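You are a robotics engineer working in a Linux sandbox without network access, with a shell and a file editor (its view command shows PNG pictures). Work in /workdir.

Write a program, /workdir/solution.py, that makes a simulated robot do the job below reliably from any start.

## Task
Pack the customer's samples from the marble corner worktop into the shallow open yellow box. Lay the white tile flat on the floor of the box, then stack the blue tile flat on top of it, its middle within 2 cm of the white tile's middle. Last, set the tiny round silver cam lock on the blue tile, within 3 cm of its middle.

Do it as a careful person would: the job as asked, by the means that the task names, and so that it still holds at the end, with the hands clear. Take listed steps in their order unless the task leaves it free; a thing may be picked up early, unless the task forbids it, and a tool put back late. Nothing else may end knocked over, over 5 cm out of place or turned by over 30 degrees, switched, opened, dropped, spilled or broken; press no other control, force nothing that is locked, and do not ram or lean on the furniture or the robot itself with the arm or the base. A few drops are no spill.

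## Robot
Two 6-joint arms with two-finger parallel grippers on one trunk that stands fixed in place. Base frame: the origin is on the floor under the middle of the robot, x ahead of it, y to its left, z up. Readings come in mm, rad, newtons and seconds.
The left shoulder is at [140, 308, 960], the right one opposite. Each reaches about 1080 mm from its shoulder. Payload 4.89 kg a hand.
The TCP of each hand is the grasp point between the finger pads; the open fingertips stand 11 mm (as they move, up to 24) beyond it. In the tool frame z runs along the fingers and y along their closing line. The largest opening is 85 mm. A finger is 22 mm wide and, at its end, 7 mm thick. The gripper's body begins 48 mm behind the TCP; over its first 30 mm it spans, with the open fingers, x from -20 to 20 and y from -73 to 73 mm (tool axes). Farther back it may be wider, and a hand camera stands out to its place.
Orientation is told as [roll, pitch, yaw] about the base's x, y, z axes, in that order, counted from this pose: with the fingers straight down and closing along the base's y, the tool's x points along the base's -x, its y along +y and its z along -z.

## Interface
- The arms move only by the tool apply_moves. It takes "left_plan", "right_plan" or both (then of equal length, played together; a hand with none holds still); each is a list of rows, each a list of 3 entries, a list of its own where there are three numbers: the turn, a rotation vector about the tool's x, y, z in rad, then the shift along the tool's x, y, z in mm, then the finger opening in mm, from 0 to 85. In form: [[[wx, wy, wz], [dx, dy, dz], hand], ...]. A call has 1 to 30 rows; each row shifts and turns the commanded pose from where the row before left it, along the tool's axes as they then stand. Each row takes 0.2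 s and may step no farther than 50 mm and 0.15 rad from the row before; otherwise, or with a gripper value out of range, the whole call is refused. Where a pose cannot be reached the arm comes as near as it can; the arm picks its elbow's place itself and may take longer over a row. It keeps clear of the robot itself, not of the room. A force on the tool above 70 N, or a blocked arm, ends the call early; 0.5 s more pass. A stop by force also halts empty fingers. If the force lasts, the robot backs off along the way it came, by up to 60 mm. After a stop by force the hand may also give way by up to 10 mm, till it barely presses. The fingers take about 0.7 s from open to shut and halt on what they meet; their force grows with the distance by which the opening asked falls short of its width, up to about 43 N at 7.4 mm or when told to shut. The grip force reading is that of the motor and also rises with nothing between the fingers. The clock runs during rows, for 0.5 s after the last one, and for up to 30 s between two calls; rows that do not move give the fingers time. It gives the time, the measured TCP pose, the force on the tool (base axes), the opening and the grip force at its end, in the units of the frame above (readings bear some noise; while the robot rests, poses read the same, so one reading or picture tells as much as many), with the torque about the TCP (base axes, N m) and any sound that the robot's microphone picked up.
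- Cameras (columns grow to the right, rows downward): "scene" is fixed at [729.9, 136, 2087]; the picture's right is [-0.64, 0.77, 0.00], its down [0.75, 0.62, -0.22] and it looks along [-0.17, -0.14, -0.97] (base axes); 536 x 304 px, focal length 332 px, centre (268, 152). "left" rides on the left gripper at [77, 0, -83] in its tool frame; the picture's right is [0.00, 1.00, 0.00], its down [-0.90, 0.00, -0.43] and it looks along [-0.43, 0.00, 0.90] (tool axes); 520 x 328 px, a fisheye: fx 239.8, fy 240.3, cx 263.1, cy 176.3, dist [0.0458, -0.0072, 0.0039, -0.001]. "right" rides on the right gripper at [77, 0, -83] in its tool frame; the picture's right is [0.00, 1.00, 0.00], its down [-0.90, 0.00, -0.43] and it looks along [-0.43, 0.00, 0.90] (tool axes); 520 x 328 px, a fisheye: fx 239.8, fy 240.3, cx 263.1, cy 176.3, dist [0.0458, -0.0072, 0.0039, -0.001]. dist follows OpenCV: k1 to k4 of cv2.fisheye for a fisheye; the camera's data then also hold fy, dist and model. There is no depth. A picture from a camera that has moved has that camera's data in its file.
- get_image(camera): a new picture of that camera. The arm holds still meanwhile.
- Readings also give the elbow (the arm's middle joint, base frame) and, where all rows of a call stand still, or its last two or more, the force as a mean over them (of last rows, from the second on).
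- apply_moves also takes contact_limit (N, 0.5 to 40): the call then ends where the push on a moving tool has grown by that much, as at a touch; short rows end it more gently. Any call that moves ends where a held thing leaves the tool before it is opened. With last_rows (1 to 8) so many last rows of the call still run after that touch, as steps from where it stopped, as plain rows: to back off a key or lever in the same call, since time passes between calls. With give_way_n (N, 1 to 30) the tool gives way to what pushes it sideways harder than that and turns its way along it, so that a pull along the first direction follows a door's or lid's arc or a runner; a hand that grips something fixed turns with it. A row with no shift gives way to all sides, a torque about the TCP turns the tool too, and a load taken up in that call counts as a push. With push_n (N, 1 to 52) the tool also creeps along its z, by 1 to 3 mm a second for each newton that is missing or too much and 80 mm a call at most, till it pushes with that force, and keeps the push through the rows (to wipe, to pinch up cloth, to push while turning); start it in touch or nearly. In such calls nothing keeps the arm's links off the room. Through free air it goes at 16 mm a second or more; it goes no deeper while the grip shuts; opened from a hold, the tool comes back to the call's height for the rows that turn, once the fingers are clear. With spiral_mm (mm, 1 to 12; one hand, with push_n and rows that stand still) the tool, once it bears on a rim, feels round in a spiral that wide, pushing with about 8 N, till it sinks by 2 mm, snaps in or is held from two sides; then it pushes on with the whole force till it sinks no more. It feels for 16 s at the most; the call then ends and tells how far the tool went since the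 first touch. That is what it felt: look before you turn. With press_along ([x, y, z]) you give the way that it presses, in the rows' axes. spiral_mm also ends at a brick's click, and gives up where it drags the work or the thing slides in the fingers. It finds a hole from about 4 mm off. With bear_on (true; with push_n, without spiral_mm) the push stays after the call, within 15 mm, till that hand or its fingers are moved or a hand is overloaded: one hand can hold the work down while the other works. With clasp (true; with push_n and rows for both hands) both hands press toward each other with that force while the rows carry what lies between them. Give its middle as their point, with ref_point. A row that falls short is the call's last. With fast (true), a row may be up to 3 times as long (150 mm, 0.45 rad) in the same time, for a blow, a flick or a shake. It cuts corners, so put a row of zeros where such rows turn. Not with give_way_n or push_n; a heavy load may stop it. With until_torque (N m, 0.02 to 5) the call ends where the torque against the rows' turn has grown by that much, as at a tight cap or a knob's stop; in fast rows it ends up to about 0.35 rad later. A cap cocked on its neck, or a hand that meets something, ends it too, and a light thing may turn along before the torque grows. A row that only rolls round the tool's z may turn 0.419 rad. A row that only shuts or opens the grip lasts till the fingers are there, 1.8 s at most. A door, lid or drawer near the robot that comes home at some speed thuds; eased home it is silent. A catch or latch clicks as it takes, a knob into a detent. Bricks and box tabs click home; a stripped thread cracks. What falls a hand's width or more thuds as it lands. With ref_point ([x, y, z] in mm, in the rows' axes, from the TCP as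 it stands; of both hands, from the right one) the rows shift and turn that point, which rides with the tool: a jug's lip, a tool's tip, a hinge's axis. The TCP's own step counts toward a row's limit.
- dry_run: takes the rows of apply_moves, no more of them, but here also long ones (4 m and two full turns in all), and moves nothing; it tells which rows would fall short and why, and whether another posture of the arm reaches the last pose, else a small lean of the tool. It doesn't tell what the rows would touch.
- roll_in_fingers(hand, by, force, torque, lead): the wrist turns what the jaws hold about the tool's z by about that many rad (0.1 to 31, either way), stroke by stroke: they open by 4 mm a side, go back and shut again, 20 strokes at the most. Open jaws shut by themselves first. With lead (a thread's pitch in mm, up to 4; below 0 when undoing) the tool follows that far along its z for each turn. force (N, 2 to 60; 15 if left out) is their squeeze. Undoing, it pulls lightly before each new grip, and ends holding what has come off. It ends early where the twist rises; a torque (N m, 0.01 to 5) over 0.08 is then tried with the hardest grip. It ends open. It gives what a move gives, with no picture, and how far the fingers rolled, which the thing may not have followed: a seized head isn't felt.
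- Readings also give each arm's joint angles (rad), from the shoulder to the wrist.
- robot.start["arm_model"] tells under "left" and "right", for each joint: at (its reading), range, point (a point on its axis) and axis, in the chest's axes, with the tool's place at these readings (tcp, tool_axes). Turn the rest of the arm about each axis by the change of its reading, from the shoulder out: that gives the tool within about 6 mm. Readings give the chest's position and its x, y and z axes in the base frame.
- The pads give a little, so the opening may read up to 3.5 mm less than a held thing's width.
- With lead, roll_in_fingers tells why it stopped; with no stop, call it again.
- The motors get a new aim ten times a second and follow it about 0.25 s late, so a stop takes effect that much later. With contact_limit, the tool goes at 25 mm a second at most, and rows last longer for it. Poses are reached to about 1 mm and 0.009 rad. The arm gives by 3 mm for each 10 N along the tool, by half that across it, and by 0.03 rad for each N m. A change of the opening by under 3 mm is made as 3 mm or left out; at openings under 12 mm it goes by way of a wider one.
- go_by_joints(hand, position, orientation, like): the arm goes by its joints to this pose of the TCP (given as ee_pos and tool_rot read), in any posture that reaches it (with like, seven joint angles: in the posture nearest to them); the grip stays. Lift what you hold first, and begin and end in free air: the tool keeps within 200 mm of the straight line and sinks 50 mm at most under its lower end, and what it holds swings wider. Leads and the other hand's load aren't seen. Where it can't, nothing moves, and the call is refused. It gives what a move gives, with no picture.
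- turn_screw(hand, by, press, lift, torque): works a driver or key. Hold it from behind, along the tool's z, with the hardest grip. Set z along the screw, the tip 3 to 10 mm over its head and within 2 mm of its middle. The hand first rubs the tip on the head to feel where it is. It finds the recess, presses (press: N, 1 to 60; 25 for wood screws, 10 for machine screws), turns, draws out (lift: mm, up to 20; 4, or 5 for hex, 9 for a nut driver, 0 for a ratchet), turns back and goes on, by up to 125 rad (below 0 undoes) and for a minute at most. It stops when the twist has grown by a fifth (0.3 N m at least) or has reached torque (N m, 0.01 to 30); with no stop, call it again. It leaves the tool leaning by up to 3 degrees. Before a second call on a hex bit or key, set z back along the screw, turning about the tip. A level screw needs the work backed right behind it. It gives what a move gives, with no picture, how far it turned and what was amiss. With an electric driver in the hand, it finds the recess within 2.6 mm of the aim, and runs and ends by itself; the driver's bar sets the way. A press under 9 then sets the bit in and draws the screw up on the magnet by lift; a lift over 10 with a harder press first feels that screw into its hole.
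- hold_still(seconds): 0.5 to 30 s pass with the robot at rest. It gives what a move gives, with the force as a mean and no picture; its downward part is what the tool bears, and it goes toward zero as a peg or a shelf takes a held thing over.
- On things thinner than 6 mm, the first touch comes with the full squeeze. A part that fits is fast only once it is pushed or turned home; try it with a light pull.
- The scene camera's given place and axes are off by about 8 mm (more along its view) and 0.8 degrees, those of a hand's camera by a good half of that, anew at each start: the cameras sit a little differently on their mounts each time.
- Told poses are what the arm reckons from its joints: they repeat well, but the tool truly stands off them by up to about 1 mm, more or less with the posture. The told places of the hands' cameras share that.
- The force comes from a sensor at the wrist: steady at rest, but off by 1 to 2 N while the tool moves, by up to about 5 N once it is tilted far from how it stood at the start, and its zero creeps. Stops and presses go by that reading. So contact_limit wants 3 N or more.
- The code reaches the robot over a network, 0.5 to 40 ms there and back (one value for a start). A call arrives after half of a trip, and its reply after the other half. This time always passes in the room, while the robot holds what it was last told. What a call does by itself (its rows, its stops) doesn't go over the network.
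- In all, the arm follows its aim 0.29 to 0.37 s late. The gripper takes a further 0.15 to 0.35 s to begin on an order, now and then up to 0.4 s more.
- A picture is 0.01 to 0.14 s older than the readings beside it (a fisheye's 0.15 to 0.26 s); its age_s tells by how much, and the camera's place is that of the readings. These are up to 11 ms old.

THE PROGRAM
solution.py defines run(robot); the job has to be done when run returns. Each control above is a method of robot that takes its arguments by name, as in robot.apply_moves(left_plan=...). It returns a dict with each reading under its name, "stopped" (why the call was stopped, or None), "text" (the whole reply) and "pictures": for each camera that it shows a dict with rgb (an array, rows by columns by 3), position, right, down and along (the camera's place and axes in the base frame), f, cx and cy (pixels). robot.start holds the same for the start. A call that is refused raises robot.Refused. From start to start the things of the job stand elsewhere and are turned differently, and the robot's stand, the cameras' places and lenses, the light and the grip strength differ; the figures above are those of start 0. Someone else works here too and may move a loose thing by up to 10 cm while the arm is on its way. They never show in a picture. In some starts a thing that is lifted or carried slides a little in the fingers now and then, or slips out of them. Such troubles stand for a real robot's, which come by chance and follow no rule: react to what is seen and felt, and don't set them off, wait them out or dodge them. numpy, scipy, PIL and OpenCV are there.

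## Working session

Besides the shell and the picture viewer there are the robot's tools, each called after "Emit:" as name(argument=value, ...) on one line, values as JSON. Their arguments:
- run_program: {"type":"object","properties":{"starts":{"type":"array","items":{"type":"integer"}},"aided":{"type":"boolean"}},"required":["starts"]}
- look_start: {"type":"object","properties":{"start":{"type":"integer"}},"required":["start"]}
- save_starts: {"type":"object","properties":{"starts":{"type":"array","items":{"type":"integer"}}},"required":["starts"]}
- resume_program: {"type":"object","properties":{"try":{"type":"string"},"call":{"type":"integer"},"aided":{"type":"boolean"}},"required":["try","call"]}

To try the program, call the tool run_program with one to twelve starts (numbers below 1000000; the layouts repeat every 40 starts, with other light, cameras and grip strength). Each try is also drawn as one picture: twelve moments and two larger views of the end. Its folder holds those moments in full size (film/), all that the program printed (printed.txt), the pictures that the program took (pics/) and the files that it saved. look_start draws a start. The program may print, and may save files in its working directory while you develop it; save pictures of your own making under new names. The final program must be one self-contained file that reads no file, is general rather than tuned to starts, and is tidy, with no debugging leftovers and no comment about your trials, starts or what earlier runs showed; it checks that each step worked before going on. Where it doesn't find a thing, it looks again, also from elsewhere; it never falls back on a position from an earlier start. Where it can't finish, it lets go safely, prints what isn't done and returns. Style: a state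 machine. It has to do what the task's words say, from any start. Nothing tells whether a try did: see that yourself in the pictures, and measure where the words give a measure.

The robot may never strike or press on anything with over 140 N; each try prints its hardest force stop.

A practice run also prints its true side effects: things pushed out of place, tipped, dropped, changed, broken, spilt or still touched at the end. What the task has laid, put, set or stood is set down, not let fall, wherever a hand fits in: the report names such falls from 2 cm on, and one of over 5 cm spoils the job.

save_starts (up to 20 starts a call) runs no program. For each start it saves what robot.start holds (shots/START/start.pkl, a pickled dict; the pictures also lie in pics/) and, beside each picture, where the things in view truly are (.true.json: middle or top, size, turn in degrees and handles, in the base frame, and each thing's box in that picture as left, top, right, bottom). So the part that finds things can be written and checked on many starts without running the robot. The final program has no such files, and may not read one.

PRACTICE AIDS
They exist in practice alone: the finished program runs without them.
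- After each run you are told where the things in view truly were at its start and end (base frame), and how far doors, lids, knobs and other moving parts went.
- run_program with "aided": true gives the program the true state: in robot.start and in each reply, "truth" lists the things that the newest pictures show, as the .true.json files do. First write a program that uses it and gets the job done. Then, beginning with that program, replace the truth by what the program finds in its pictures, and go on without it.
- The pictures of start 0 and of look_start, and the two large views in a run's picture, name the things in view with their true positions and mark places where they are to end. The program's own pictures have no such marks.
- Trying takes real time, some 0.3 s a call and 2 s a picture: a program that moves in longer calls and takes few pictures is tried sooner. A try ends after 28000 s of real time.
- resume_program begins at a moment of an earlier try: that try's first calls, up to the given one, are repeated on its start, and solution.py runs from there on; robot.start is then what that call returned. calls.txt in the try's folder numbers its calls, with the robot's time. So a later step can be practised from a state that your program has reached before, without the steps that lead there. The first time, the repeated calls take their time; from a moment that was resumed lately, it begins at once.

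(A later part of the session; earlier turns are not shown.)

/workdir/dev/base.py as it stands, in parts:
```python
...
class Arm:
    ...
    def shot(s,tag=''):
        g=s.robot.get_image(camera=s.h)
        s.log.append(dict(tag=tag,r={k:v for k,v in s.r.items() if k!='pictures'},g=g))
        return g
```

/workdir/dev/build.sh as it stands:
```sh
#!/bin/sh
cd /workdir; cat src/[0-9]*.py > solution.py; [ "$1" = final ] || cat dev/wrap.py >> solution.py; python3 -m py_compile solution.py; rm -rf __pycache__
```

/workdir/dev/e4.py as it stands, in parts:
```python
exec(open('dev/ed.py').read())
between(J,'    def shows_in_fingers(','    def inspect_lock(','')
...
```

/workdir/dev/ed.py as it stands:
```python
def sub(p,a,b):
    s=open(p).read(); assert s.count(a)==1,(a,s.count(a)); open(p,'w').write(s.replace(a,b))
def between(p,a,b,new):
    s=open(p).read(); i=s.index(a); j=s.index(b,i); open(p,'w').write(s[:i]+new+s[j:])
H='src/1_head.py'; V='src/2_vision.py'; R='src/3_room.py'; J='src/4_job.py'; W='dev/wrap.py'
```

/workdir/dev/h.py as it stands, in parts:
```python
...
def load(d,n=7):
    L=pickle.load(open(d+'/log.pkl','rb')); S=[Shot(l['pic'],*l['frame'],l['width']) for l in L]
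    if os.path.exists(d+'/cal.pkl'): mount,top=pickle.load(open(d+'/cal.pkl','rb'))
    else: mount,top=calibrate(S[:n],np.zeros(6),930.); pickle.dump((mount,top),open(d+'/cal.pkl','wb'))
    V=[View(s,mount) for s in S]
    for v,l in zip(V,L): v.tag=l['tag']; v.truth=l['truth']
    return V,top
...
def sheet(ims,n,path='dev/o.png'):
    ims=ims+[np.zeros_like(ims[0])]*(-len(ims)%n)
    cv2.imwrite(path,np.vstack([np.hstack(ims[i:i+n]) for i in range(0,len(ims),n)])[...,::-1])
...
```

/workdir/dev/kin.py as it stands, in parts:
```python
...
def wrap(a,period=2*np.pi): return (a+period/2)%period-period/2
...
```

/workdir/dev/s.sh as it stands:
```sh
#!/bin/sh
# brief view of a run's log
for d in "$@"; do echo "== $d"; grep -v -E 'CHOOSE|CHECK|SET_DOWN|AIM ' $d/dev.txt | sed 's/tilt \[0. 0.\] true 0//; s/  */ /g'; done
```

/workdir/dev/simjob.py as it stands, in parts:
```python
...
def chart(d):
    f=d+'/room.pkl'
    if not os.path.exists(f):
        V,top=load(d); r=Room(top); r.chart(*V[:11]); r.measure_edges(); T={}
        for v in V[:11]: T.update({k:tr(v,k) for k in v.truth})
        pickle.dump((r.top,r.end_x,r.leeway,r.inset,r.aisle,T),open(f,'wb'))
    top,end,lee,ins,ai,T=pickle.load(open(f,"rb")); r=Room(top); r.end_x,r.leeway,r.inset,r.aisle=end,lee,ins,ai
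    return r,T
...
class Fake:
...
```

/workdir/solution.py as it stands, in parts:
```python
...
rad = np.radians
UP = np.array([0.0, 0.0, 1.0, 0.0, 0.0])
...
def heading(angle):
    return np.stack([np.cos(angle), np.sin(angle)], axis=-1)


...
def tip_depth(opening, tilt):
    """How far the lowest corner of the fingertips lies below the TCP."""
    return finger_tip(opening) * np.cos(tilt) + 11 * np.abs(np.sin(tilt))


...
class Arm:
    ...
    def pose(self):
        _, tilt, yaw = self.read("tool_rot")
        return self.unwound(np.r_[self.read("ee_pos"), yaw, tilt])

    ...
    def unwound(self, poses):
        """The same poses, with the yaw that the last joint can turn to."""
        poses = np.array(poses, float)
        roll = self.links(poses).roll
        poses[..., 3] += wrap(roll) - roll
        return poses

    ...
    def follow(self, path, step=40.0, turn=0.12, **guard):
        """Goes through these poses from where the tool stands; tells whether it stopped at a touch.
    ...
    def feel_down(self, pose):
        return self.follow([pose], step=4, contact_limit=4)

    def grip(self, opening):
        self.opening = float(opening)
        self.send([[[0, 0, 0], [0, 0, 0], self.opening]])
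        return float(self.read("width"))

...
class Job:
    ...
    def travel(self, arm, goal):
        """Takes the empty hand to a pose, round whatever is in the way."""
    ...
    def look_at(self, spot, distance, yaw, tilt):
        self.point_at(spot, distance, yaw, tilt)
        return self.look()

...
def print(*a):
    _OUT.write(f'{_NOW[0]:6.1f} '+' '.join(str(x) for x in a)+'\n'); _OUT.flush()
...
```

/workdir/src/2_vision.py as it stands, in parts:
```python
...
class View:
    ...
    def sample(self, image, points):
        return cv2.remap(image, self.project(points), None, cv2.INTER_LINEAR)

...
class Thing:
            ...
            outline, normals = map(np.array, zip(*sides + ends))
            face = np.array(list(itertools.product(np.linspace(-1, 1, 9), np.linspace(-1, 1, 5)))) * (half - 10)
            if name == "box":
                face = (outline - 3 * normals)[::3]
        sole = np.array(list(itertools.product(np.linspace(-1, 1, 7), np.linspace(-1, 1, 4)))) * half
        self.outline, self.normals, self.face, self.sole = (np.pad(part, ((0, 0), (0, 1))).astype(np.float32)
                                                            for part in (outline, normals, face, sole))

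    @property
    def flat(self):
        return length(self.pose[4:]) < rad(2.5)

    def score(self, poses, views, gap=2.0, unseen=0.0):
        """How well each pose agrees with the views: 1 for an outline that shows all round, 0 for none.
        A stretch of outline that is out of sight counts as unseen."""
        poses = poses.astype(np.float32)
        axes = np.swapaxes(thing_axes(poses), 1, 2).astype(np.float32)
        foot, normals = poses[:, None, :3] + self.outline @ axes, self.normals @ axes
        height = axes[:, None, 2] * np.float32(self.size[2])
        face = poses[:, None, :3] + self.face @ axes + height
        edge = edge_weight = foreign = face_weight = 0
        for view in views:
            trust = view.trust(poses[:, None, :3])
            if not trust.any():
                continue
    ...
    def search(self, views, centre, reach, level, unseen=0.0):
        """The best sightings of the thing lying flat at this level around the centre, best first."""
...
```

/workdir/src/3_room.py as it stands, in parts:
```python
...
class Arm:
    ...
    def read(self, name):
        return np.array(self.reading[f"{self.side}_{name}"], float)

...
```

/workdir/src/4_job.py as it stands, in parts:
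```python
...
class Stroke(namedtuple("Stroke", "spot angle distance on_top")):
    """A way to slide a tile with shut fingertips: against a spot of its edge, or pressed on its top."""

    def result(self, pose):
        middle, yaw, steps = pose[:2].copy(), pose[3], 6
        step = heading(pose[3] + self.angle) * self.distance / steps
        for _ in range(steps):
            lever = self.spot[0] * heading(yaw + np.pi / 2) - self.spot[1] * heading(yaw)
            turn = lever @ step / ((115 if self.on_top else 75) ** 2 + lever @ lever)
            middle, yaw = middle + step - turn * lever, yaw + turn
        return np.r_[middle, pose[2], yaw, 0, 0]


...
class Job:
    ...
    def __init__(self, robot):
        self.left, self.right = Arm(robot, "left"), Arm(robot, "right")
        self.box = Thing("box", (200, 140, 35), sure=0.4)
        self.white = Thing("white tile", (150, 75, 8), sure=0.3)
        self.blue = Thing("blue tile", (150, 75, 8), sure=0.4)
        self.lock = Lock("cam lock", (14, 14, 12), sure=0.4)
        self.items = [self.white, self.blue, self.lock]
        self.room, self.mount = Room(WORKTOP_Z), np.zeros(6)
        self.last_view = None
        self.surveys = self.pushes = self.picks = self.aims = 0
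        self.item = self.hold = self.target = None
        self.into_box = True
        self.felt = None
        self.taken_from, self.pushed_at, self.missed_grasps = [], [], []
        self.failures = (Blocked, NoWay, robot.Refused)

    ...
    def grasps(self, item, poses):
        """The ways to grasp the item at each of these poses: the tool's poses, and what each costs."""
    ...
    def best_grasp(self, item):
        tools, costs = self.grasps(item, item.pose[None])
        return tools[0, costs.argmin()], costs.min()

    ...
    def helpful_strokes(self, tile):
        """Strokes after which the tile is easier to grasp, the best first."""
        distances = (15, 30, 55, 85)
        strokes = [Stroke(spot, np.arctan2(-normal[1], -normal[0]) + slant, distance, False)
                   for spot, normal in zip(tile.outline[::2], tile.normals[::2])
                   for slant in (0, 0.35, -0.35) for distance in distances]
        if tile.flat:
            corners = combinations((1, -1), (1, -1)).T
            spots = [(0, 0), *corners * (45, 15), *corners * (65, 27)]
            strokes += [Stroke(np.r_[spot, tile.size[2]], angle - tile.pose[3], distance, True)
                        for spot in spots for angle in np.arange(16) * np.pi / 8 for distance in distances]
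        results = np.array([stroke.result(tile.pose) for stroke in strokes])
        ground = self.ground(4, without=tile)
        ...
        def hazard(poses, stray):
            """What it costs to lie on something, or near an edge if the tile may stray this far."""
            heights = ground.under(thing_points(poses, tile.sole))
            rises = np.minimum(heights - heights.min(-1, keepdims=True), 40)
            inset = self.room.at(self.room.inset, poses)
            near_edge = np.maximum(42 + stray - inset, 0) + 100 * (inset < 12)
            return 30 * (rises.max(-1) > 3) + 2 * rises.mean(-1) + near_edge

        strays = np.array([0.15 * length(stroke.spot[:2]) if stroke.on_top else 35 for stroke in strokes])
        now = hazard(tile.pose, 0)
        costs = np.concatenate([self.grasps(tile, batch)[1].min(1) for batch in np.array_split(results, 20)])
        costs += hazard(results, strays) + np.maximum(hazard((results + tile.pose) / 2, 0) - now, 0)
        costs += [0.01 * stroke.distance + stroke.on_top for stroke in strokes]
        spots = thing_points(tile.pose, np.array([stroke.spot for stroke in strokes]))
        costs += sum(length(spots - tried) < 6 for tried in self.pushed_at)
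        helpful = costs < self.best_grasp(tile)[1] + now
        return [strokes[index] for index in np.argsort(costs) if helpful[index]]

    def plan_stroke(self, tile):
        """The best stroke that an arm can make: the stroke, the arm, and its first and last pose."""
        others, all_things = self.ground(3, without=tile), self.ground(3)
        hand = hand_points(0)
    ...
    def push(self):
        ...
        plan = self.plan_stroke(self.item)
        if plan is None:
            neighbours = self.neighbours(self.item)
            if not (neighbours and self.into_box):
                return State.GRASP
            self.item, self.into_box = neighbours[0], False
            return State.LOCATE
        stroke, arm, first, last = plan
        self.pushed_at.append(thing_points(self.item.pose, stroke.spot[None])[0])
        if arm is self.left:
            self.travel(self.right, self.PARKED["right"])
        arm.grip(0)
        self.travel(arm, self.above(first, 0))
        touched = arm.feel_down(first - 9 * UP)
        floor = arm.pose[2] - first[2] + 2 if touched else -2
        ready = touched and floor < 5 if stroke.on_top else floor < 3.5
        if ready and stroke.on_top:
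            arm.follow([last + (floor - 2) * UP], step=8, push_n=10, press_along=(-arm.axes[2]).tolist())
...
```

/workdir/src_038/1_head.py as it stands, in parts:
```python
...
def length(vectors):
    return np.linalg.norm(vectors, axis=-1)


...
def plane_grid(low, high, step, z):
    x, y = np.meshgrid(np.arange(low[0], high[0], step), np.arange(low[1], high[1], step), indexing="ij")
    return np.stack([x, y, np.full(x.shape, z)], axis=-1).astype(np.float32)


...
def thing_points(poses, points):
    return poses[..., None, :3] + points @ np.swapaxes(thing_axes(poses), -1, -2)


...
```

Emit:
run_program(starts=[183,185,182,188,243,244,245,246,247,248], aided=true)

```text
start 183: the program ran to its end; ended at 353 s after 192 calls; force stops 0; side effects: none; picture: runs/050_start183/film.png
truly, at the start (base frame, mm): wall tile middle [1029.0, 3.0, 934.0], turned 74.0 degrees; kit tray top [453.0, -306.0, 934.0], turned 63.0 degrees; wall tile middle [843.0, -45.0, 934.0], turned -90.0 degrees; cam lock middle [657.0, -398.0, 936.0], turned 153.0 degrees; kit tray middle [453.0, -306.0, 947.0], turned 63.0 degrees; left base top drawer middle [498.0, -343.0, 787.0], slid to 0.0 (shut 0.0, open 380.0)
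truly, at the end (base frame, mm): wall tile middle [452.0, -308.0, 938.0], turned -28.0 degrees; kit tray top [453.0, -306.0, 934.0], turned 63.0 degrees; wall tile middle [454.0, -310.0, 946.0], turned -28.0 degrees; cam lock middle [453.0, -309.0, 956.0], turned 154.0 degrees; kit tray middle [453.0, -306.0, 947.0], turned 63.0 degrees; left base top drawer middle [498.0, -343.0, 787.0], slid to 0.0 (shut 0.0, open 380.0)
truly, parts that move: left base top drawer slides from 0 (shut) to 380 (open) mm: 0 at the start, 0 to 0 on the way, 0 at the end; left base middle drawer slides from 0 (shut) to 380 (open) mm: 0 at the start, 0 to 0 on the way, 0 at the end
   SHORT left [968.6  48.7 966.2   2.5   0.9] [-1.    / The white tile slipped out of the fingers. / Both tiles and the cam lock are packed. | cpu 38 MB 326 pushes 3 surveys 1 end 340.0

start 185: the program ran to its end; ended at 1024 s after 482 calls; force stops 0; side effects: none; picture: runs/050_start185/film.png
truly, at the start (base frame, mm): wall tile middle [904.0, 233.0, 934.0], turned -173.0 degrees; kit tray top [640.0, -233.0, 934.0], turned -21.0 degrees; wall tile middle [906.0, -79.0, 934.0], turned -90.0 degrees; cam lock middle [720.0, -428.0, 936.0], turned -37.0 degrees; kit tray middle [640.0, -233.0, 947.0], turned -21.0 degrees; hinge plate middle [845.0, -448.0, 1412.0], turned -176.0 degrees
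truly, at the end (base frame, mm): wall tile middle [900.0, 195.0, 934.0], turned 180.0 degrees; kit tray top [640.0, -233.0, 934.0], turned -21.0 degrees; wall tile middle [906.0, -79.0, 934.0], turned -90.0 degrees; cam lock middle [720.0, -428.0, 936.0], turned -37.0 degrees; kit tray middle [640.0, -233.0, 947.0], turned -21.0 degrees; left base top drawer middle [647.0, -344.0, 787.0], slid to 0.0 (shut 0.0, open 380.0); hinge plate middle [845.0, -448.0, 1412.0], turned -176.0 degrees
truly, parts that move: left base top drawer slides from 0 (shut) to 380 (open) mm: 0 at the start, 0 to 0 on the way, 0 at the end
   SHORT left [886.3 184.5 975.9   2.5   0. ] [-1.5 - /    SHORT right [ 410. -420. 1045.   -0.    0.] [ 0.4  /    SHORT left [911.5 182.6 978.2   2.5   0.4] [ 0.4 - /    SHORT left [912.1 182.3 978.    2.5   0.4] [ 0.4 - /    SHORT left [912.9 182.4 978.1   2.5   0.3] [ 1.  - /    SHORT right [ 410. -420. 1045.   -0.    0.] [-3.2  /    SHORT left [893.4 103.5 964.    2.4   0.3] [-0.3 - /    SHORT right [ 410. -420. 1045.   -0.    0.] [-0.6  /    SHORT left [863.8 122.8 975.7   2.4  -0. ] [-0.9 - /    SHORT left [907.3 159.  978.3   2.5   0.3] [ 0.3 - /    SHORT left [908.9 158.9 978.1   2.5   0.3] [ 0.  - /    SHORT right [ 410. -420. 1045.   -0.    0.] [-3.6  /    SHORT left [909.4 159.4 978.2   2.5   0.3] [ 0.2 - /    SHORT left [909.2 159.9 978.    2.5   0.3] [-0.3 - /    SHORT left [911.5 158.9 978.2   2.5   0.4] [ 0.  - /    SHORT left [870.8 118.2 975.8   2.4   0. ] [-1.4 - /    SHORT left [882.  147.2 975.8   2.4   0. ] [-0.9 - /    SHORT right [ 410. -420. 1045.   -0.    0.] [ 0.4  /    SHORT left [881.6 146.7 975.7   2.4   0. ] [-0.8 - /    SHORT left [880.5 146.9 975.8   2.4   0. ] [-0.2 - / Not packed as asked: white tile, blue tile, cam lock.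 | cpu 117 MB 397 pushes 15 surveys 4 end 512.0

start 182: the program ran to its end; ended at 207 s after 123 calls; force stops 0; side effects: none; picture: runs/050_start182/film.png
truly, at the start (base frame, mm): wall tile middle [1015.0, 12.0, 934.0], turned -129.0 degrees; kit tray top [530.0, -446.0, 934.0], turned -96.0 degrees; wall tile middle [762.0, -29.0, 934.0], turned -90.0 degrees; cam lock middle [811.0, -270.0, 936.0], turned 180.0 degrees; kit tray middle [530.0, -446.0, 947.0], turned -96.0 degrees
truly, at the end (base frame, mm): kit tray top [530.0, -446.0, 934.0], turned -96.0 degrees; wall tile middle [528.0, -447.0, 946.0], turned -7.0 degrees; cam lock middle [530.0, -446.0, 956.0], turned 174.0 degrees; kit tray middle [530.0, -446.0, 947.0], turned -96.0 degrees; left base top drawer middle [497.0, -344.0, 787.0], slid to 0.0 (shut 0.0, open 380.0); hinge plate middle [695.0, -448.0, 1412.0], turned -176.0 degrees; hinge plate middle [697.0, -516.0, 1412.0], turned -180.0 degrees
truly, parts that move: left base top drawer slides from 0 (shut) to 380 (open) mm: 0 at the start, 0 to 0 on the way, 0 at the end
Both tiles and the cam lock are packed. | cpu 26 MB 327 pushes 1 surveys 1 end 360.0

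start 188: the program ran to its end; ended at 254 s after 147 calls; force stops 0; side effects: none; picture: runs/050_start188/film.png
truly, at the start (base frame, mm): wall tile middle [1044.0, 87.0, 934.0], turned 98.0 degrees; kit tray top [475.0, -316.0, 934.0], turned -107.0 degrees; wall tile middle [836.0, -109.0, 934.0], turned -90.0 degrees; cam lock middle [647.0, -295.0, 936.0], turned -37.0 degrees; kit tray middle [475.0, -316.0, 947.0], turned -107.0 degrees; left base top drawer middle [498.0, -343.0, 787.0], slid to 0.0 (shut 0.0, open 380.0)
truly, at the end (base frame, mm): wall tile middle [477.0, -316.0, 938.0], turned -18.0 degrees; kit tray top [475.0, -316.0, 934.0], turned -108.0 degrees; wall tile middle [476.0, -317.0, 946.0], turned -18.0 degrees; cam lock middle [476.0, -317.0, 956.0], turned -37.0 degrees; kit tray middle [475.0, -316.0, 947.0], turned -108.0 degrees; left base top drawer middle [498.0, -343.0, 787.0], slid to 0.0 (shut 0.0, open 380.0)
truly, parts that move: left base top drawer slides from 0 (shut) to 380 (open) mm: 0 at the start, 0 to 0 on the way, 0 at the end; left base middle drawer slides from 0 (shut) to 380 (open) mm: 0 at the start, 0 to 0 on the way, 0 at the end
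   SHORT left [904.   23.6 969.1   2.3   0.6] [-2.4 - / The cam lock slipped out of the fingers. / Both tiles and the cam lock are packed. | cpu 30 MB 326 pushes 1 surveys 1 end 360.0

start 243: the program ran to its end; ended at 172 s after 119 calls; force stops 0; side effects: none; picture: runs/050_start243/film.png
truly, at the start (base frame, mm): wall tile middle [925.0, 47.0, 934.0], turned 63.0 degrees; kit tray top [448.0, -218.0, 934.0], turned 119.0 degrees; wall tile middle [750.0, -74.0, 934.0], turned -90.0 degrees; cam lock middle [639.0, -465.0, 936.0], turned 17.0 degrees; kit tray middle [448.0, -218.0, 947.0], turned 119.0 degrees; left base top drawer middle [498.0, -343.0, 787.0], slid to 0.0 (shut 0.0, open 380.0); hinge plate middle [695.0, -448.0, 1412.0], turned -176.0 degrees
truly, at the end (base frame, mm): wall tile middle [449.0, -218.0, 938.0], turned 29.0 degrees; kit tray top [448.0, -218.0, 934.0], turned 119.0 degrees; wall tile middle [451.0, -219.0, 946.0], turned -151.0 degrees; cam lock middle [451.0, -219.0, 956.0], turned 15.0 degrees; kit tray middle [448.0, -218.0, 947.0], turned 119.0 degrees; left base top drawer middle [498.0, -343.0, 787.0], slid to 0.0 (shut 0.0, open 380.0)
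truly, parts that move: left base top drawer slides from 0 (shut) to 380 (open) mm: 0 at the start, 0 to 0 on the way, 0 at the end
A finger came down on the blue tile or on something b / Both tiles and the cam lock are packed. | cpu 25 MB 326 pushes 0 surveys 1 end 362.0

start 244: the program ran to its end; ended at 178 s after 105 calls; force stops 0; side effects: none; picture: runs/050_start244/film.png
truly, at the start (base frame, mm): wall tile middle [858.0, 22.0, 934.0], turned -165.0 degrees; kit tray top [622.0, -274.0, 934.0], turned 74.0 degrees; wall tile middle [834.0, -156.0, 934.0], turned -90.0 degrees; cam lock middle [753.0, -263.0, 936.0], turned 131.0 degrees; kit tray middle [622.0, -274.0, 947.0], turned 74.0 degrees
truly, at the end (base frame, mm): wall tile middle [621.0, -275.0, 938.0], turned 164.0 degrees; kit tray top [622.0, -274.0, 934.0], turned 74.0 degrees; wall tile middle [621.0, -273.0, 946.0], turned -16.0 degrees; cam lock middle [621.0, -273.0, 956.0], turned 148.0 degrees; kit tray middle [622.0, -274.0, 947.0], turned 74.0 degrees; left base top drawer middle [547.0, -344.0, 787.0], slid to 0.0 (shut 0.0, open 380.0)
truly, parts that move: left base top drawer slides from 0 (shut) to 380 (open) mm: 0 at the start, 0 to 0 on the way, 0 at the end
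Both tiles and the cam lock are packed. | cpu 22 MB 327 pushes 0 surveys 1 end 410.0

start 245: the program ran to its end; ended at 194 s after 121 calls; force stops 0; side effects: none; picture: runs/050_start245/film.png
truly, at the start (base frame, mm): wall tile middle [1025.0, 45.0, 934.0], turned 62.0 degrees; kit tray top [529.0, -309.0, 934.0], turned 57.0 degrees; wall tile middle [750.0, -206.0, 934.0], turned -90.0 degrees; cam lock middle [683.0, -459.0, 936.0], turned -153.0 degrees; kit tray middle [529.0, -309.0, 947.0], turned 57.0 degrees; hinge plate middle [695.0, -448.0, 1412.0], turned -176.0 degrees; left base top drawer middle [498.0, -343.0, 787.0], slid to 0.0 (shut 0.0, open 380.0)
truly, at the end (base frame, mm): wall tile middle [528.0, -310.0, 938.0], turned -33.0 degrees; kit tray top [529.0, -309.0, 934.0], turned 57.0 degrees; wall tile middle [528.0, -309.0, 946.0], turned -34.0 degrees; cam lock middle [528.0, -308.0, 956.0], turned -157.0 degrees; kit tray middle [529.0, -309.0, 947.0], turned 57.0 degrees; left base top drawer middle [498.0, -343.0, 787.0], slid to 0.0 (shut 0.0, open 380.0); hinge plate middle [695.0, -448.0, 1412.0], turned -176.0 degrees; faucet carton middle [993.0, -390.0, 1005.0], turned 171.0 degrees
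truly, parts that move: left base top drawer slides from 0 (shut) to 380 (open) mm: 0 at the start, 0 to 0 on the way, 0 at the end; left base middle drawer slides from 0 (shut) to 380 (open) mm: 0 at the start, 0 to 0 on the way, 0 at the end
Both tiles and the cam lock are packed. | cpu 25 MB 323 pushes 1 surveys 1 end 360.0

start 246: the program ran to its end; ended at 197 s after 120 calls; force stops 0; side effects: none; picture: runs/050_start246/film.png
truly, at the start (base frame, mm): wall tile middle [987.0, 49.0, 934.0], turned 75.0 degrees; kit tray top [733.0, -423.0, 934.0], turned 73.0 degrees; wall tile middle [764.0, -230.0, 934.0], turned -90.0 degrees; cam lock middle [586.0, -345.0, 936.0], turned 157.0 degrees
truly, at the end (base frame, mm): wall tile middle [734.0, -419.0, 938.0], turned 163.0 degrees; kit tray top [733.0, -423.0, 934.0], turned 73.0 degrees; wall tile middle [734.0, -419.0, 946.0], turned -19.0 degrees; cam lock middle [734.0, -417.0, 956.0], turned 168.0 degrees; kit tray middle [733.0, -423.0, 947.0], turned 73.0 degrees; left base top drawer middle [598.0, -343.0, 787.0], slid to 0.0 (shut 0.0, open 380.0); faucet carton middle [1087.0, -390.0, 1005.0], turned 171.0 degrees; hinge plate middle [795.0, -448.0, 1412.0], turned -176.0 degrees; hinge plate middle [797.0, -515.0, 1412.0], turned -180.0 degrees
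truly, parts that move: left base top drawer slides from 0 (shut) to 380 (open) mm: 0 at the start, 0 to 0 on the way, 0 at the end; left base middle drawer slides from 0 (shut) to 380 (open) mm: 0 at the start, 0 to 0 on the way, 0 at the end
Both tiles and the cam lock are packed. | cpu 25 MB 328 pushes 1 surveys 1 end 462.0

start 247: the program ran to its end; ended at 249 s after 169 calls; force stops 0; side effects: none; picture: runs/050_start247/film.png
truly, at the start (base frame, mm): wall tile middle [752.0, 53.0, 934.0], turned 67.0 degrees; kit tray top [477.0, -210.0, 934.0], turned 132.0 degrees; wall tile middle [755.0, -292.0, 934.0], turned -90.0 degrees; cam lock middle [677.0, -431.0, 936.0], turned 37.0 degrees; kit tray middle [477.0, -210.0, 947.0], turned 132.0 degrees
truly, at the end (base frame, mm): wall tile middle [476.0, -211.0, 938.0], turned 42.0 degrees; kit tray top [477.0, -210.0, 934.0], turned 132.0 degrees; wall tile middle [475.0, -214.0, 946.0], turned -137.0 degrees; cam lock middle [476.0, -214.0, 956.0], turned 56.0 degrees; kit tray middle [477.0, -210.0, 947.0], turned 132.0 degrees; left base top drawer middle [498.0, -343.0, 787.0], slid to 0.0 (shut 0.0, open 380.0)
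truly, parts that move: left base top drawer slides from 0 (shut) to 380 (open) mm: 0 at the start, 0 to 0 on the way, 0 at the end
A finger came down on the white tile or on something  / The white tile slipped out of the fingers. / The white tile slipped out of the fingers. / Both tiles and the cam lock are packed. | cpu 32 MB 331 pushes 0 surveys 1 end 360.0

start 248: the program ran to its end; ended at 160 s after 103 calls; force stops 0; side effects: none; picture: runs/050_start248/film.png
truly, at the start (base frame, mm): wall tile middle [947.0, 44.0, 934.0], turned -105.0 degrees; kit tray top [698.0, -280.0, 934.0], turned 147.0 degrees; wall tile middle [849.0, -77.0, 934.0], turned -90.0 degrees; cam lock middle [667.0, -456.0, 936.0], turned -10.0 degrees; kit tray middle [698.0, -280.0, 947.0], turned 147.0 degrees
truly, at the end (base frame, mm): kit tray top [698.0, -280.0, 934.0], turned 147.0 degrees; wall tile middle [700.0, -280.0, 946.0], turned -123.0 degrees; cam lock middle [700.0, -280.0, 956.0], turned -13.0 degrees; kit tray middle [698.0, -280.0, 947.0], turned 147.0 degrees; left base top drawer middle [548.0, -343.0, 787.0], slid to 0.0 (shut 0.0, open 380.0); faucet carton middle [1081.0, -390.0, 1005.0], turned 171.0 degrees
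truly, parts that move: left base top drawer slides from 0 (shut) to 380 (open) mm: 0 at the start, 0 to 0 on the way, 0 at the end
Both tiles and the cam lock are packed. | cpu 22 MB 323 pushes 0 surveys 1 end 410.0
```

```bash
cd /workdir; dev/s.sh runs/050_start185 | grep -E "push |truth white|feel" | cut -c1-130 | head -50; dev/s.sh runs/050_start183 | grep -E "push |truth white|feel" | cut -c1-130 | head -9; awk '$2>100 && $2<130' runs/050_start185/calls.txt
```

```text
 65.5 push left [0. 0.] -113.0 (55, True) tilt 0.0 cost now 44.6 expect [885.3 181.4 97.4]
 81.0 feel True F 0.6 5.6 above end; pose [906.3 232.4 961.8] [142.7 0.3]
 92.9 truth white [904.0, 233.0, 934.0] -> [890.0, 199.0, 934.0] -172.0 tilt 0
 107.1 push left [ 65. -27.] -90.0 (85, True) tilt 20.0 cost now 41.5 expect [884.6 115.7 91.7]
 121.7 feel True F 0.9 5.5 above end; pose [911.2 265.7 964.1] [144.9 20.1]
 157.1 push left [ 65. -27.] -90.0 (85, True) tilt 20.0 cost now 41.6 expect [885.5 115.8 91.9]
 172.4 feel True F 0.5 5.7 above end; pose [912.6 265.3 964.3] [144.8 20.2]
 209.8 push left [ 65. -27.] -90.0 (85, True) tilt 20.0 cost now 41.5 expect [886. 115.6 91. ]
 225.0 feel True F 0.1 5.8 above end; pose [913.8 265.2 964.4] [144.5 20.2]
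 260.6 push left [-45. -15.] -113.0 (55, True) tilt 20.0 cost now 41.4 expect [877.3 150.3 89.3]
 274.7 feel True F 0.7 5.4 above end; pose [914.4 154.5 964. ] [137.7 19.9]
 309.4 push left [0. 0.] -113.0 (85, True) tilt 0.0 cost now 41.5 expect [862.2 120. 95.7]
 323.5 feel True F 1.0 5.7 above end; pose [895.1 199. 961.9] [140.3 0.1]
 359.4 push left [ 45. -15.] -90.0 (85, True) tilt 20.0 cost now 41.2 expect [891.4 113.3 90.9]
 374.1 feel True F 0.4 5.7 above end; pose [907.2 242.2 964.3] [143.3 20. ]
 410.8 push left [ 45. -15.] -90.0 (85, True) tilt 20.0 cost now 41.0 expect [891.5 112.9 89.6]
 426.0 feel True F 1.4 5.8 above end; pose [908.1 240.7 964.4] [142.9 20. ]
 462.3 push left [ 45. -15.] -90.0 (85, True) tilt 20.0 cost now 41.3 expect [893.1 113.1 90.3]
 476.9 feel True F -0.2 5.6 above end; pose [909. 242.2 964.2] [143.3 20.2]
 513.1 push left [ 45. -15.] -90.0 (85, True) tilt 20.0 cost now 41.1 expect [892.1 113.9 89.6]
 527.6 feel True F -0.5 5.7 above end; pose [909.6 241.8 964.3] [143.3 19.9]
 564.1 push left [ 45. -15.] -90.0 (85, True) tilt 20.0 cost now 41.0 expect [892.8 112.8 88.8]
 578.7 feel True F 0.1 5.5 above end; pose [909.9 241. 964.1] [143.1 19.8]
 591.6 truth white [895.0, 197.0, 934.0] -> [900.0, 195.0, 934.0] 180.0 tilt 0
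 616.6 push left [0. 0.] -113.0 (85, True) tilt 0.0 cost now 40.8 expect [869.8 115.6 90. ]
 631.1 feel True F 0.4 5.7 above end; pose [903. 193.9 961.9] [139.9 -0.1]
 667.4 push left [0. 0.] -113.0 (55, True) tilt 0.0 cost now 40.7 expect [880.5 144.3 89.7]
 681.8 feel True F -0.5 5.8 above end; pose [901.6 195.2 962. ] [140. 0.1]
 716.9 push left [0. 0.] -113.0 (55, True) tilt 0.0 cost now 40.6 expect [880.1 143.8 89.7]
 731.3 feel True F 2.6 5.6 above end; pose [901. 194.4 961.8] [140. 0.]
 766.7 push left [0. 0.] -113.0 (55, True) tilt 0.0 cost now 40.6 expect [880.1 143.7 89.7]
 781.1 feel True F 0.1 5.8 above end; pose [901.5 194.4 962. ] [140. -0.3]
 55.5 push left [ 60.1 -37.5] -127.0 (55, False) tilt 35.0 cost now 40.3 expect [1012.2 -21.7 184.2]
 72.9 feel True F 2.1 5.2 above end; pose [993.1 77.4 955.1] [133.5 35. ]
 86.1 truth white [1029.0, 3.0, 934.0] -> [1111.0, -33.0, 934.0] 74.0 tilt 0
 113.8 push left [ 65. -27.] 157.0 (85, True) tilt 52.0 cost now 45.9 expect [1034.7 3.5 168.3]
 131.1 feel True F 2.5 4.8 above end; pose [1045.2 18.1 960.2] [144.3 52.2]
 144.0 truth white [1111.0, -33.0, 934.0] -> [1036.0, -4.0, 934.0] 74.0 tilt 0
 168.1 push left [ 60.1 -37.5] -127.0 (85, False) tilt 35.0 cost now 40.6 expect [1006.9 -40.4 195.2]
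 184.5 feel True F 2.5 5.1 above end; pose [999.4 70.7 955. ] [133. 35.1]
 199.3 truth white [1036.0, -4.0, 934.0] -> [1026.0, -43.0, 934.0] 101.0 tilt 0
51 100.3 s apply_moves
52 101.3 s hold_still
53 101.4 s get_image
54 102.8 s apply_moves
55 103.8 s hold_still
56 103.8 s get_image
57 106.0 s apply_moves
58 107.1 s hold_still
59 107.1 s get_image
60 113.6 s apply_moves
61 114.4 s apply_moves
62 119.5 s apply_moves
63 121.7 s apply_moves
64 124.5 s apply_moves
65 125.4 s apply_moves
```

```bash
cd /workdir; cat > dev/t8.py <<'E'
exec(open('dev/h.py').read())
V,top=load('runs/050_start185'); ims=[]
G=plane_grid((780,40),(1020,320),.5,top)
for i in (9,14,15,20):
    v=V[i]; im=v.sample(v.shot.picture['rgb'],G)[::-1,::-1]; ims.append(np.ascontiguousarray(im))
sheet(ims,2)
E
python3 dev/t8.py
```

```text
(no output)
```

View /workdir/dev/o.png

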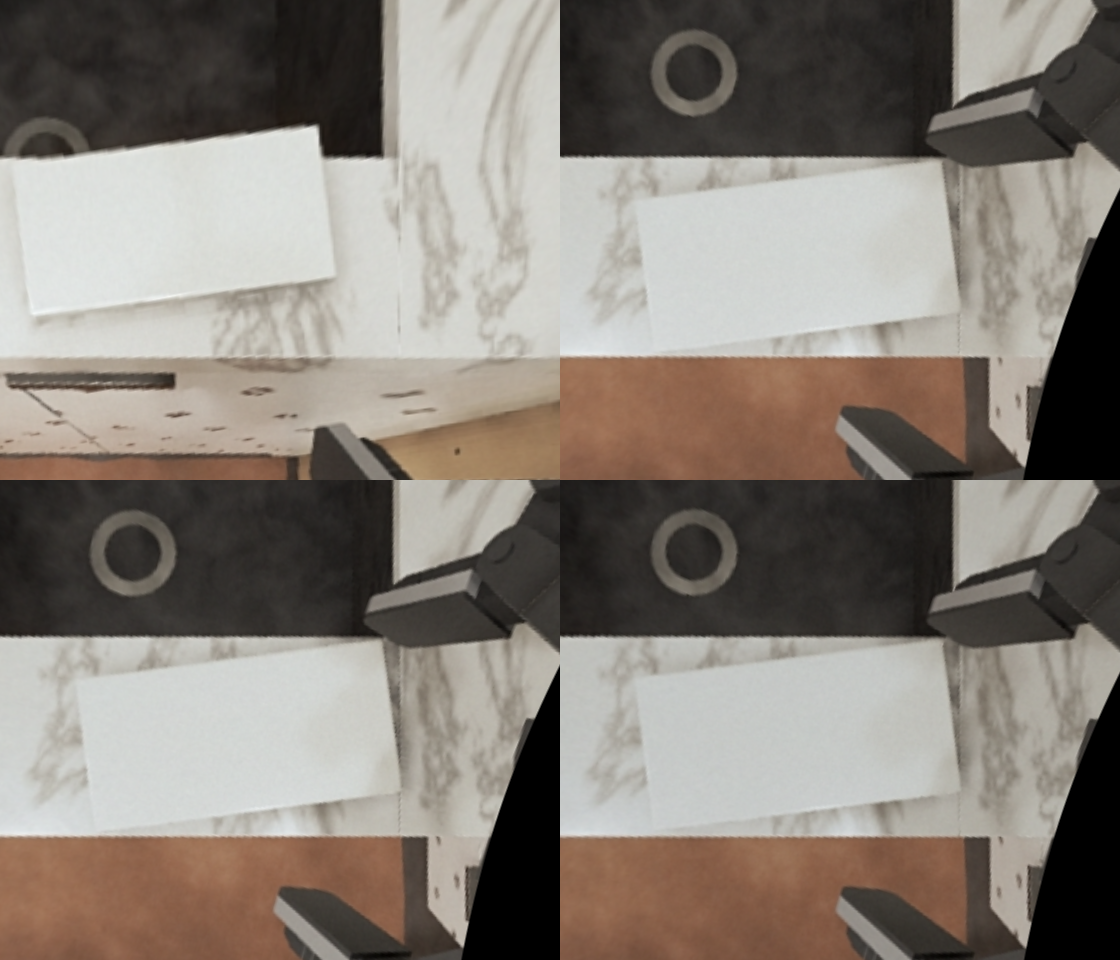

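```bash
cd /workdir; cat > dev/probe.py <<'E'

import pickle
class P:
    def __init__(s,r): s.r=r; s.Refused=r.Refused; s.start={**pickle.load(open('/workdir/shots/0/start.pkl','rb')),**r.start}
    def __getattr__(s,k): return getattr(s.r,k)
def run(robot):
    np.set_printoptions(suppress=True,precision=1)
    job=Job(P(robot)); a=job.left
    job.travel(job.right,job.PARKED['right']); a.grip(0)
    yaw=rad(143); d=heading(rad(-90)); tip=np.array([884.,199+75+22])
    first=a.unwound(np.r_[tip,930+2+tip_depth(0,0),yaw,0])
    job.travel(a,first+20*UP); t=a.feel_down(first-9*UP); print(t,a.pose)
    first[2]=a.pose[2]+2; a.follow([first])
    for k in range(1,11):
        t=a.follow([first+np.r_[d*10*k,0,0,0]],step=5,contact_limit=15); print(k,t,a.pose[:3],a.read('force'))
        if t: break
    a.follow([a.pose+25*UP]); job.travel(a,job.PARKED['left']); job.look_at(np.array([890,150,930.]),125,rad(190),rad(40))
E
cat src/[0-9]*.py dev/probe.py > solution.py
```

```text
(no output)
```

Emit:
resume_program(try="050_start185", call=58, aided=true)

```text
start 185: the program ran to its end; ended at 148 s after 20 calls; force stops 0; side effects: none; picture: runs/051_start185/film.png
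truly, at the start (base frame, mm): wall tile middle [904.0, 233.0, 934.0], turned -173.0 degrees; kit tray top [640.0, -233.0, 934.0], turned -21.0 degrees; wall tile middle [906.0, -79.0, 934.0], turned -90.0 degrees; cam lock middle [720.0, -428.0, 936.0], turned -37.0 degrees; kit tray middle [640.0, -233.0, 947.0], turned -21.0 degrees; hinge plate middle [845.0, -448.0, 1412.0], turned -176.0 degrees
truly, at the end (base frame, mm): wall tile middle [896.0, 111.0, 934.0], turned -173.0 degrees; kit tray top [640.0, -233.0, 934.0], turned -21.0 degrees; wall tile middle [906.0, -79.0, 934.0], turned -90.0 degrees; cam lock middle [720.0, -428.0, 936.0], turned -37.0 degrees; kit tray middle [640.0, -233.0, 947.0], turned -21.0 degrees
truly, parts that move: left base top drawer slides from 0 (shut) to 380 (open) mm: 0 at the start, 0 to 0 on the way, 0 at the end
True [883.8 296.5 953.9   2.5  -0. ]
1 False [883.5 285.7 956. ] [1.  0.  0.3]
2 False [884.1 275.8 955.9] [ 0.1 -0.1 -0.4]
3 False [884.2 266.3 956. ] [ 0.   0.9 -0.1]
4 False [883.1 255.8 956.4] [0.4 0.7 0.2]
5 False [884.6 246.7 955.9] [0.5 1.3 0. ]
6 False [884.2 235.6 955.7] [0.  0.8 0. ]
7 False [883.4 225.7 955.7] [-0.1  1.3  0.4]
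8 False [884.1 216.2 956.3] [ 0.7  0.4 -0.2]
9 False [884.4 205.8 956.2] [ 0.7  0.4 -0.1]
10 False [883.6 196.1 955.8] [ 0.6  1.3 -0.2]
```

```bash
cd /workdir; cat > dev/t12.py <<'E'
exec(open('dev/h.py').read())
import re
rows=[]
for f in sorted(glob.glob('runs/03[3-9]*/dev.txt')+glob.glob('runs/0[45]*/dev.txt')):
    L=open(f).read().splitlines()
    for i,l in enumerate(L):
        m=re.search(r'push (\w+) \[(.*?)\] (\S+) \((\d+), False\) tilt (\S+).*expect \[(.*?)\]',l)
        if not m: continue
        name='white' if 'WHITE' in [x for x in L[:i] if 'PUSH' in x][-1] else 'blue'
        P=lambda x: np.array(re.search(r'\[(.*?)\]',x).group(1).split(),float)[:2]
        try: a=P([x for x in L[:i] if 'find '+name in x][-1]); b=P([x for x in L[i:] if 'find '+name in x][0])
        except Exception: continue
        spot=np.array(m[2].split(),float); e=np.array(m[6].split(),float); n=np.array([np.sign(spot[0]),0] if abs(spot[0])>74 else [0,np.sign(spot[1])])
        best=min(((abs(wrap(Stroke(np.r_[spot,0],an,int(m[4]),False).result(np.r_[a,0,rad(float(m[3]))-an,0,0])[3]-rad(e[2]))),an) for an in np.arctan2(-n[1],-n[0])+np.array([0,.35,-.35])))
        an=best[1]; lever=abs(spot[0]*np.sin(an)-spot[1]*np.cos(an)); d=heading(rad(float(m[3])))
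        rows.append((round(lever),int(m[4]),round(float((b-e[:2])@d)),round(float((b-e[:2])@[-d[1],d[0]])),spot.tolist(),f[5:-8]))
for r in sorted(rows): print(*r)
E
python3 dev/t12.py | awk 'NR<=60'
```

```text
0 85 1 -1 [75.0, 0.0] 034_start139
5 85 1 9 [75.0, -22.3] 045_start27
8 85 -11 15 [-5.5, -37.5] 041_start22
8 85 -9 17 [-5.5, -37.5] 046_start62
22 55 -8 -14 [75.0, -22.3] 034_start59
22 55 2 7 [75.0, -22.3] 033_start19
22 85 -1 -3 [75.0, -22.3] 045_start25
22 85 1 8 [75.0, -22.3] 034_start59
22 85 1 10 [75.0, -22.3] 046_start69
22 85 3 0 [75.0, -22.3] 045_start67
26 15 1 -2 [75.0, 0.0] 034_start139
28 85 -6 11 [16.4, -37.5] 048_start102
28 85 -4 11 [16.4, -37.5] 033_start85
28 85 -4 11 [16.4, -37.5] 038_start165
28 85 -4 12 [16.4, -37.5] 050_start182
28 85 -3 13 [16.4, -37.5] 050_start245
28 85 -1 11 [16.4, -37.5] 034_start125
47 30 2 -2 [75.0, -22.3] 034_start139
47 85 -21 -11 [75.0, -22.3] 045_start65
47 85 1 -4 [75.0, -22.3] 033_start19
47 85 2 -3 [75.0, -22.3] 048_start179
60 85 -3 0 [60.1, 37.5] 034_start139
69 55 -49 85 [60.1, -37.5] 050_start183
69 55 -4 9 [60.1, -37.5] 046_start63
69 55 -4 9 [60.1, -37.5] 048_start103
69 55 -4 9 [60.1, -37.5] 049_start143
69 85 -9 17 [60.1, -37.5] 038_start205
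69 85 -9 18 [60.1, -37.5] 050_start183
69 85 -6 18 [60.1, -37.5] 038_start175
69 85 -5 18 [60.1, -37.5] 035_start135
69 85 -5 19 [60.1, -37.5] 038_start215
69 85 -3 20 [60.1, -37.5] 033_start97
69 85 4 9 [60.1, -37.5] 034_start126
69 85 8 8 [60.1, -37.5] 050_start246
69 85 9 7 [60.1, -37.5] 033_start46
80 55 -41 -60 [-71.0, -37.5] 045_start25
```

```bash
cd /workdir; python3 - <<'E'
exec(open('dev/ed.py').read())
sub(J,'''    def result(self, pose):
        middle, yaw, steps''','''    @property
    def stray(self):
        """How far from the reckoned result the tile may end."""
        if self.on_top:
            return 0.15 * length(self.spot[:2])
        return 8 + 0.35 * abs(self.spot[:2] @ heading(self.angle + np.pi / 2))

    def result(self, pose):
        middle, yaw, steps''')
sub(J,"zip(tile.outline[::2], tile.normals[::2])","zip(tile.outline, tile.normals)")
between(J,"        strays = np.array([0.15","        return [strokes[index]",'''        now = hazard(tile.pose, 0)
        costs = np.concatenate([self.grasps(tile, batch)[1].min(1) for batch in np.array_split(results, 25)])
        costs += hazard(results, np.array([stroke.stray for stroke in strokes]))
        costs += np.maximum(hazard((results + tile.pose) / 2, 0) - now, 0)
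        costs += [0.01 * stroke.distance + stroke.on_top for stroke in strokes]
        helpful = costs < self.best_grasp(tile)[1] + now
        # A tile may catch on a seam: a stroke that left it where it is gives way to other kinds and spots.
        for place, made in self.strokes_made:
            if length(place - tile.pose[:2]) < 8:
                costs += [4 * (stroke.on_top == made.on_top) + (length(stroke.spot - made.spot) < 1)
                          for stroke in strokes]
''')
sub(J,"self.taken_from, self.pushed_at, self.missed_grasps","self.taken_from, self.strokes_made, self.missed_grasps")
sub(J,"        self.pushed_at.append(thing_points(self.item.pose, stroke.spot[None])[0])\n","        self.strokes_made.append((self.item.pose[:2].copy(), stroke))\n")
E
cat > dev/t13.py <<'E'
exec(open('dev/simjob.py').read().split("if __name__")[0])
for d,poses in (('runs/045_start65',[(904,233,97),(890,199,98),(900,195,90),(892,291,97),(905,260,70),(885,240,110)]),('runs/045_start60',[(842,257,73),(850,300,80)]),('runs/045_start67',[(838,138,122)])):
    room,T=chart(d)
    for x,y,yaw in poses:
        job=Job(Fake()); job.room=room
        for k,t in dict(box=job.box,white=job.white,blue=job.blue,lock=job.lock).items(): t.pose=T[k].copy(); t.pose[2]=room.top
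        w=job.white; w.pose=np.array([x,y,room.top,rad(yaw),0,0]); out=[]
        for k in range(6):
            if job.best_grasp(w)[1]<=12: out.append('grasp'); break
            t0=time.time(); p=job.plan_stroke(w)
            if p is None: out.append('NONE'); break
            s=p[0]; job.strokes_made.append((w.pose[:2].copy(),s)); stuck=s.on_top and w.pose[1]>190
            out.append(f'{p[1].side[0]} {"top" if s.on_top else "edge"} {s.spot[:2].round()} {np.degrees(wrap(s.angle+w.pose[3])):.0f} {s.distance}'+(' stuck' if stuck else f' -> {(s.result(w.pose)[[0,1,3]]*[1,1,57.3]).round()}'))
            if not stuck: w.pose=s.result(w.pose)
        print(x,y,yaw,f'{time.time()-t0:.1f}s',' | '.join(out))
E
python3 dev/t13.py | sed 's/  */ /g'
```

```text
904 233 97 1.9s l edge [ 75. -34.] -83 85 -> [893. 158. 81.] | grasp
890 199 98 1.8s l top [ 65. -27.] -90 85 stuck | l edge [ 75. -22.] -82 85 -> [886. 118. 86.] | grasp
900 195 90 1.8s l edge [ 75. -11.] -90 85 -> [892. 112. 84.] | grasp
892 291 97 1.8s l top [ 45. -15.] -90 85 stuck | l edge [ 75. -34.] -103 15 -> [888. 277. 97.] | l edge [ 75. -34.] -83 85 -> [877. 202. 80.] | grasp
905 260 70 1.9s l edge [75. 0.] -110 55 -> [886. 208. 70.] | grasp
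885 240 110 1.8s l edge [ 75. -22.] -90 85 -> [888. 155. 112.] | l edge [ 75. -34.] -68 85 -> [898. 80. 96.] | l edge [ 75. -22.] -64 30 -> [901. 55. 89.] | grasp
842 257 73 2.4s grasp
850 300 80 1.7s l edge [75. 0.] -100 55 -> [840. 246. 80.] | grasp
838 138 122 1.7s l top [-65. 27.] -113 85 -> [816. 61. 113.] | grasp
```

```bash
cd /workdir; dev/build.sh
```

```text
(no output)
```

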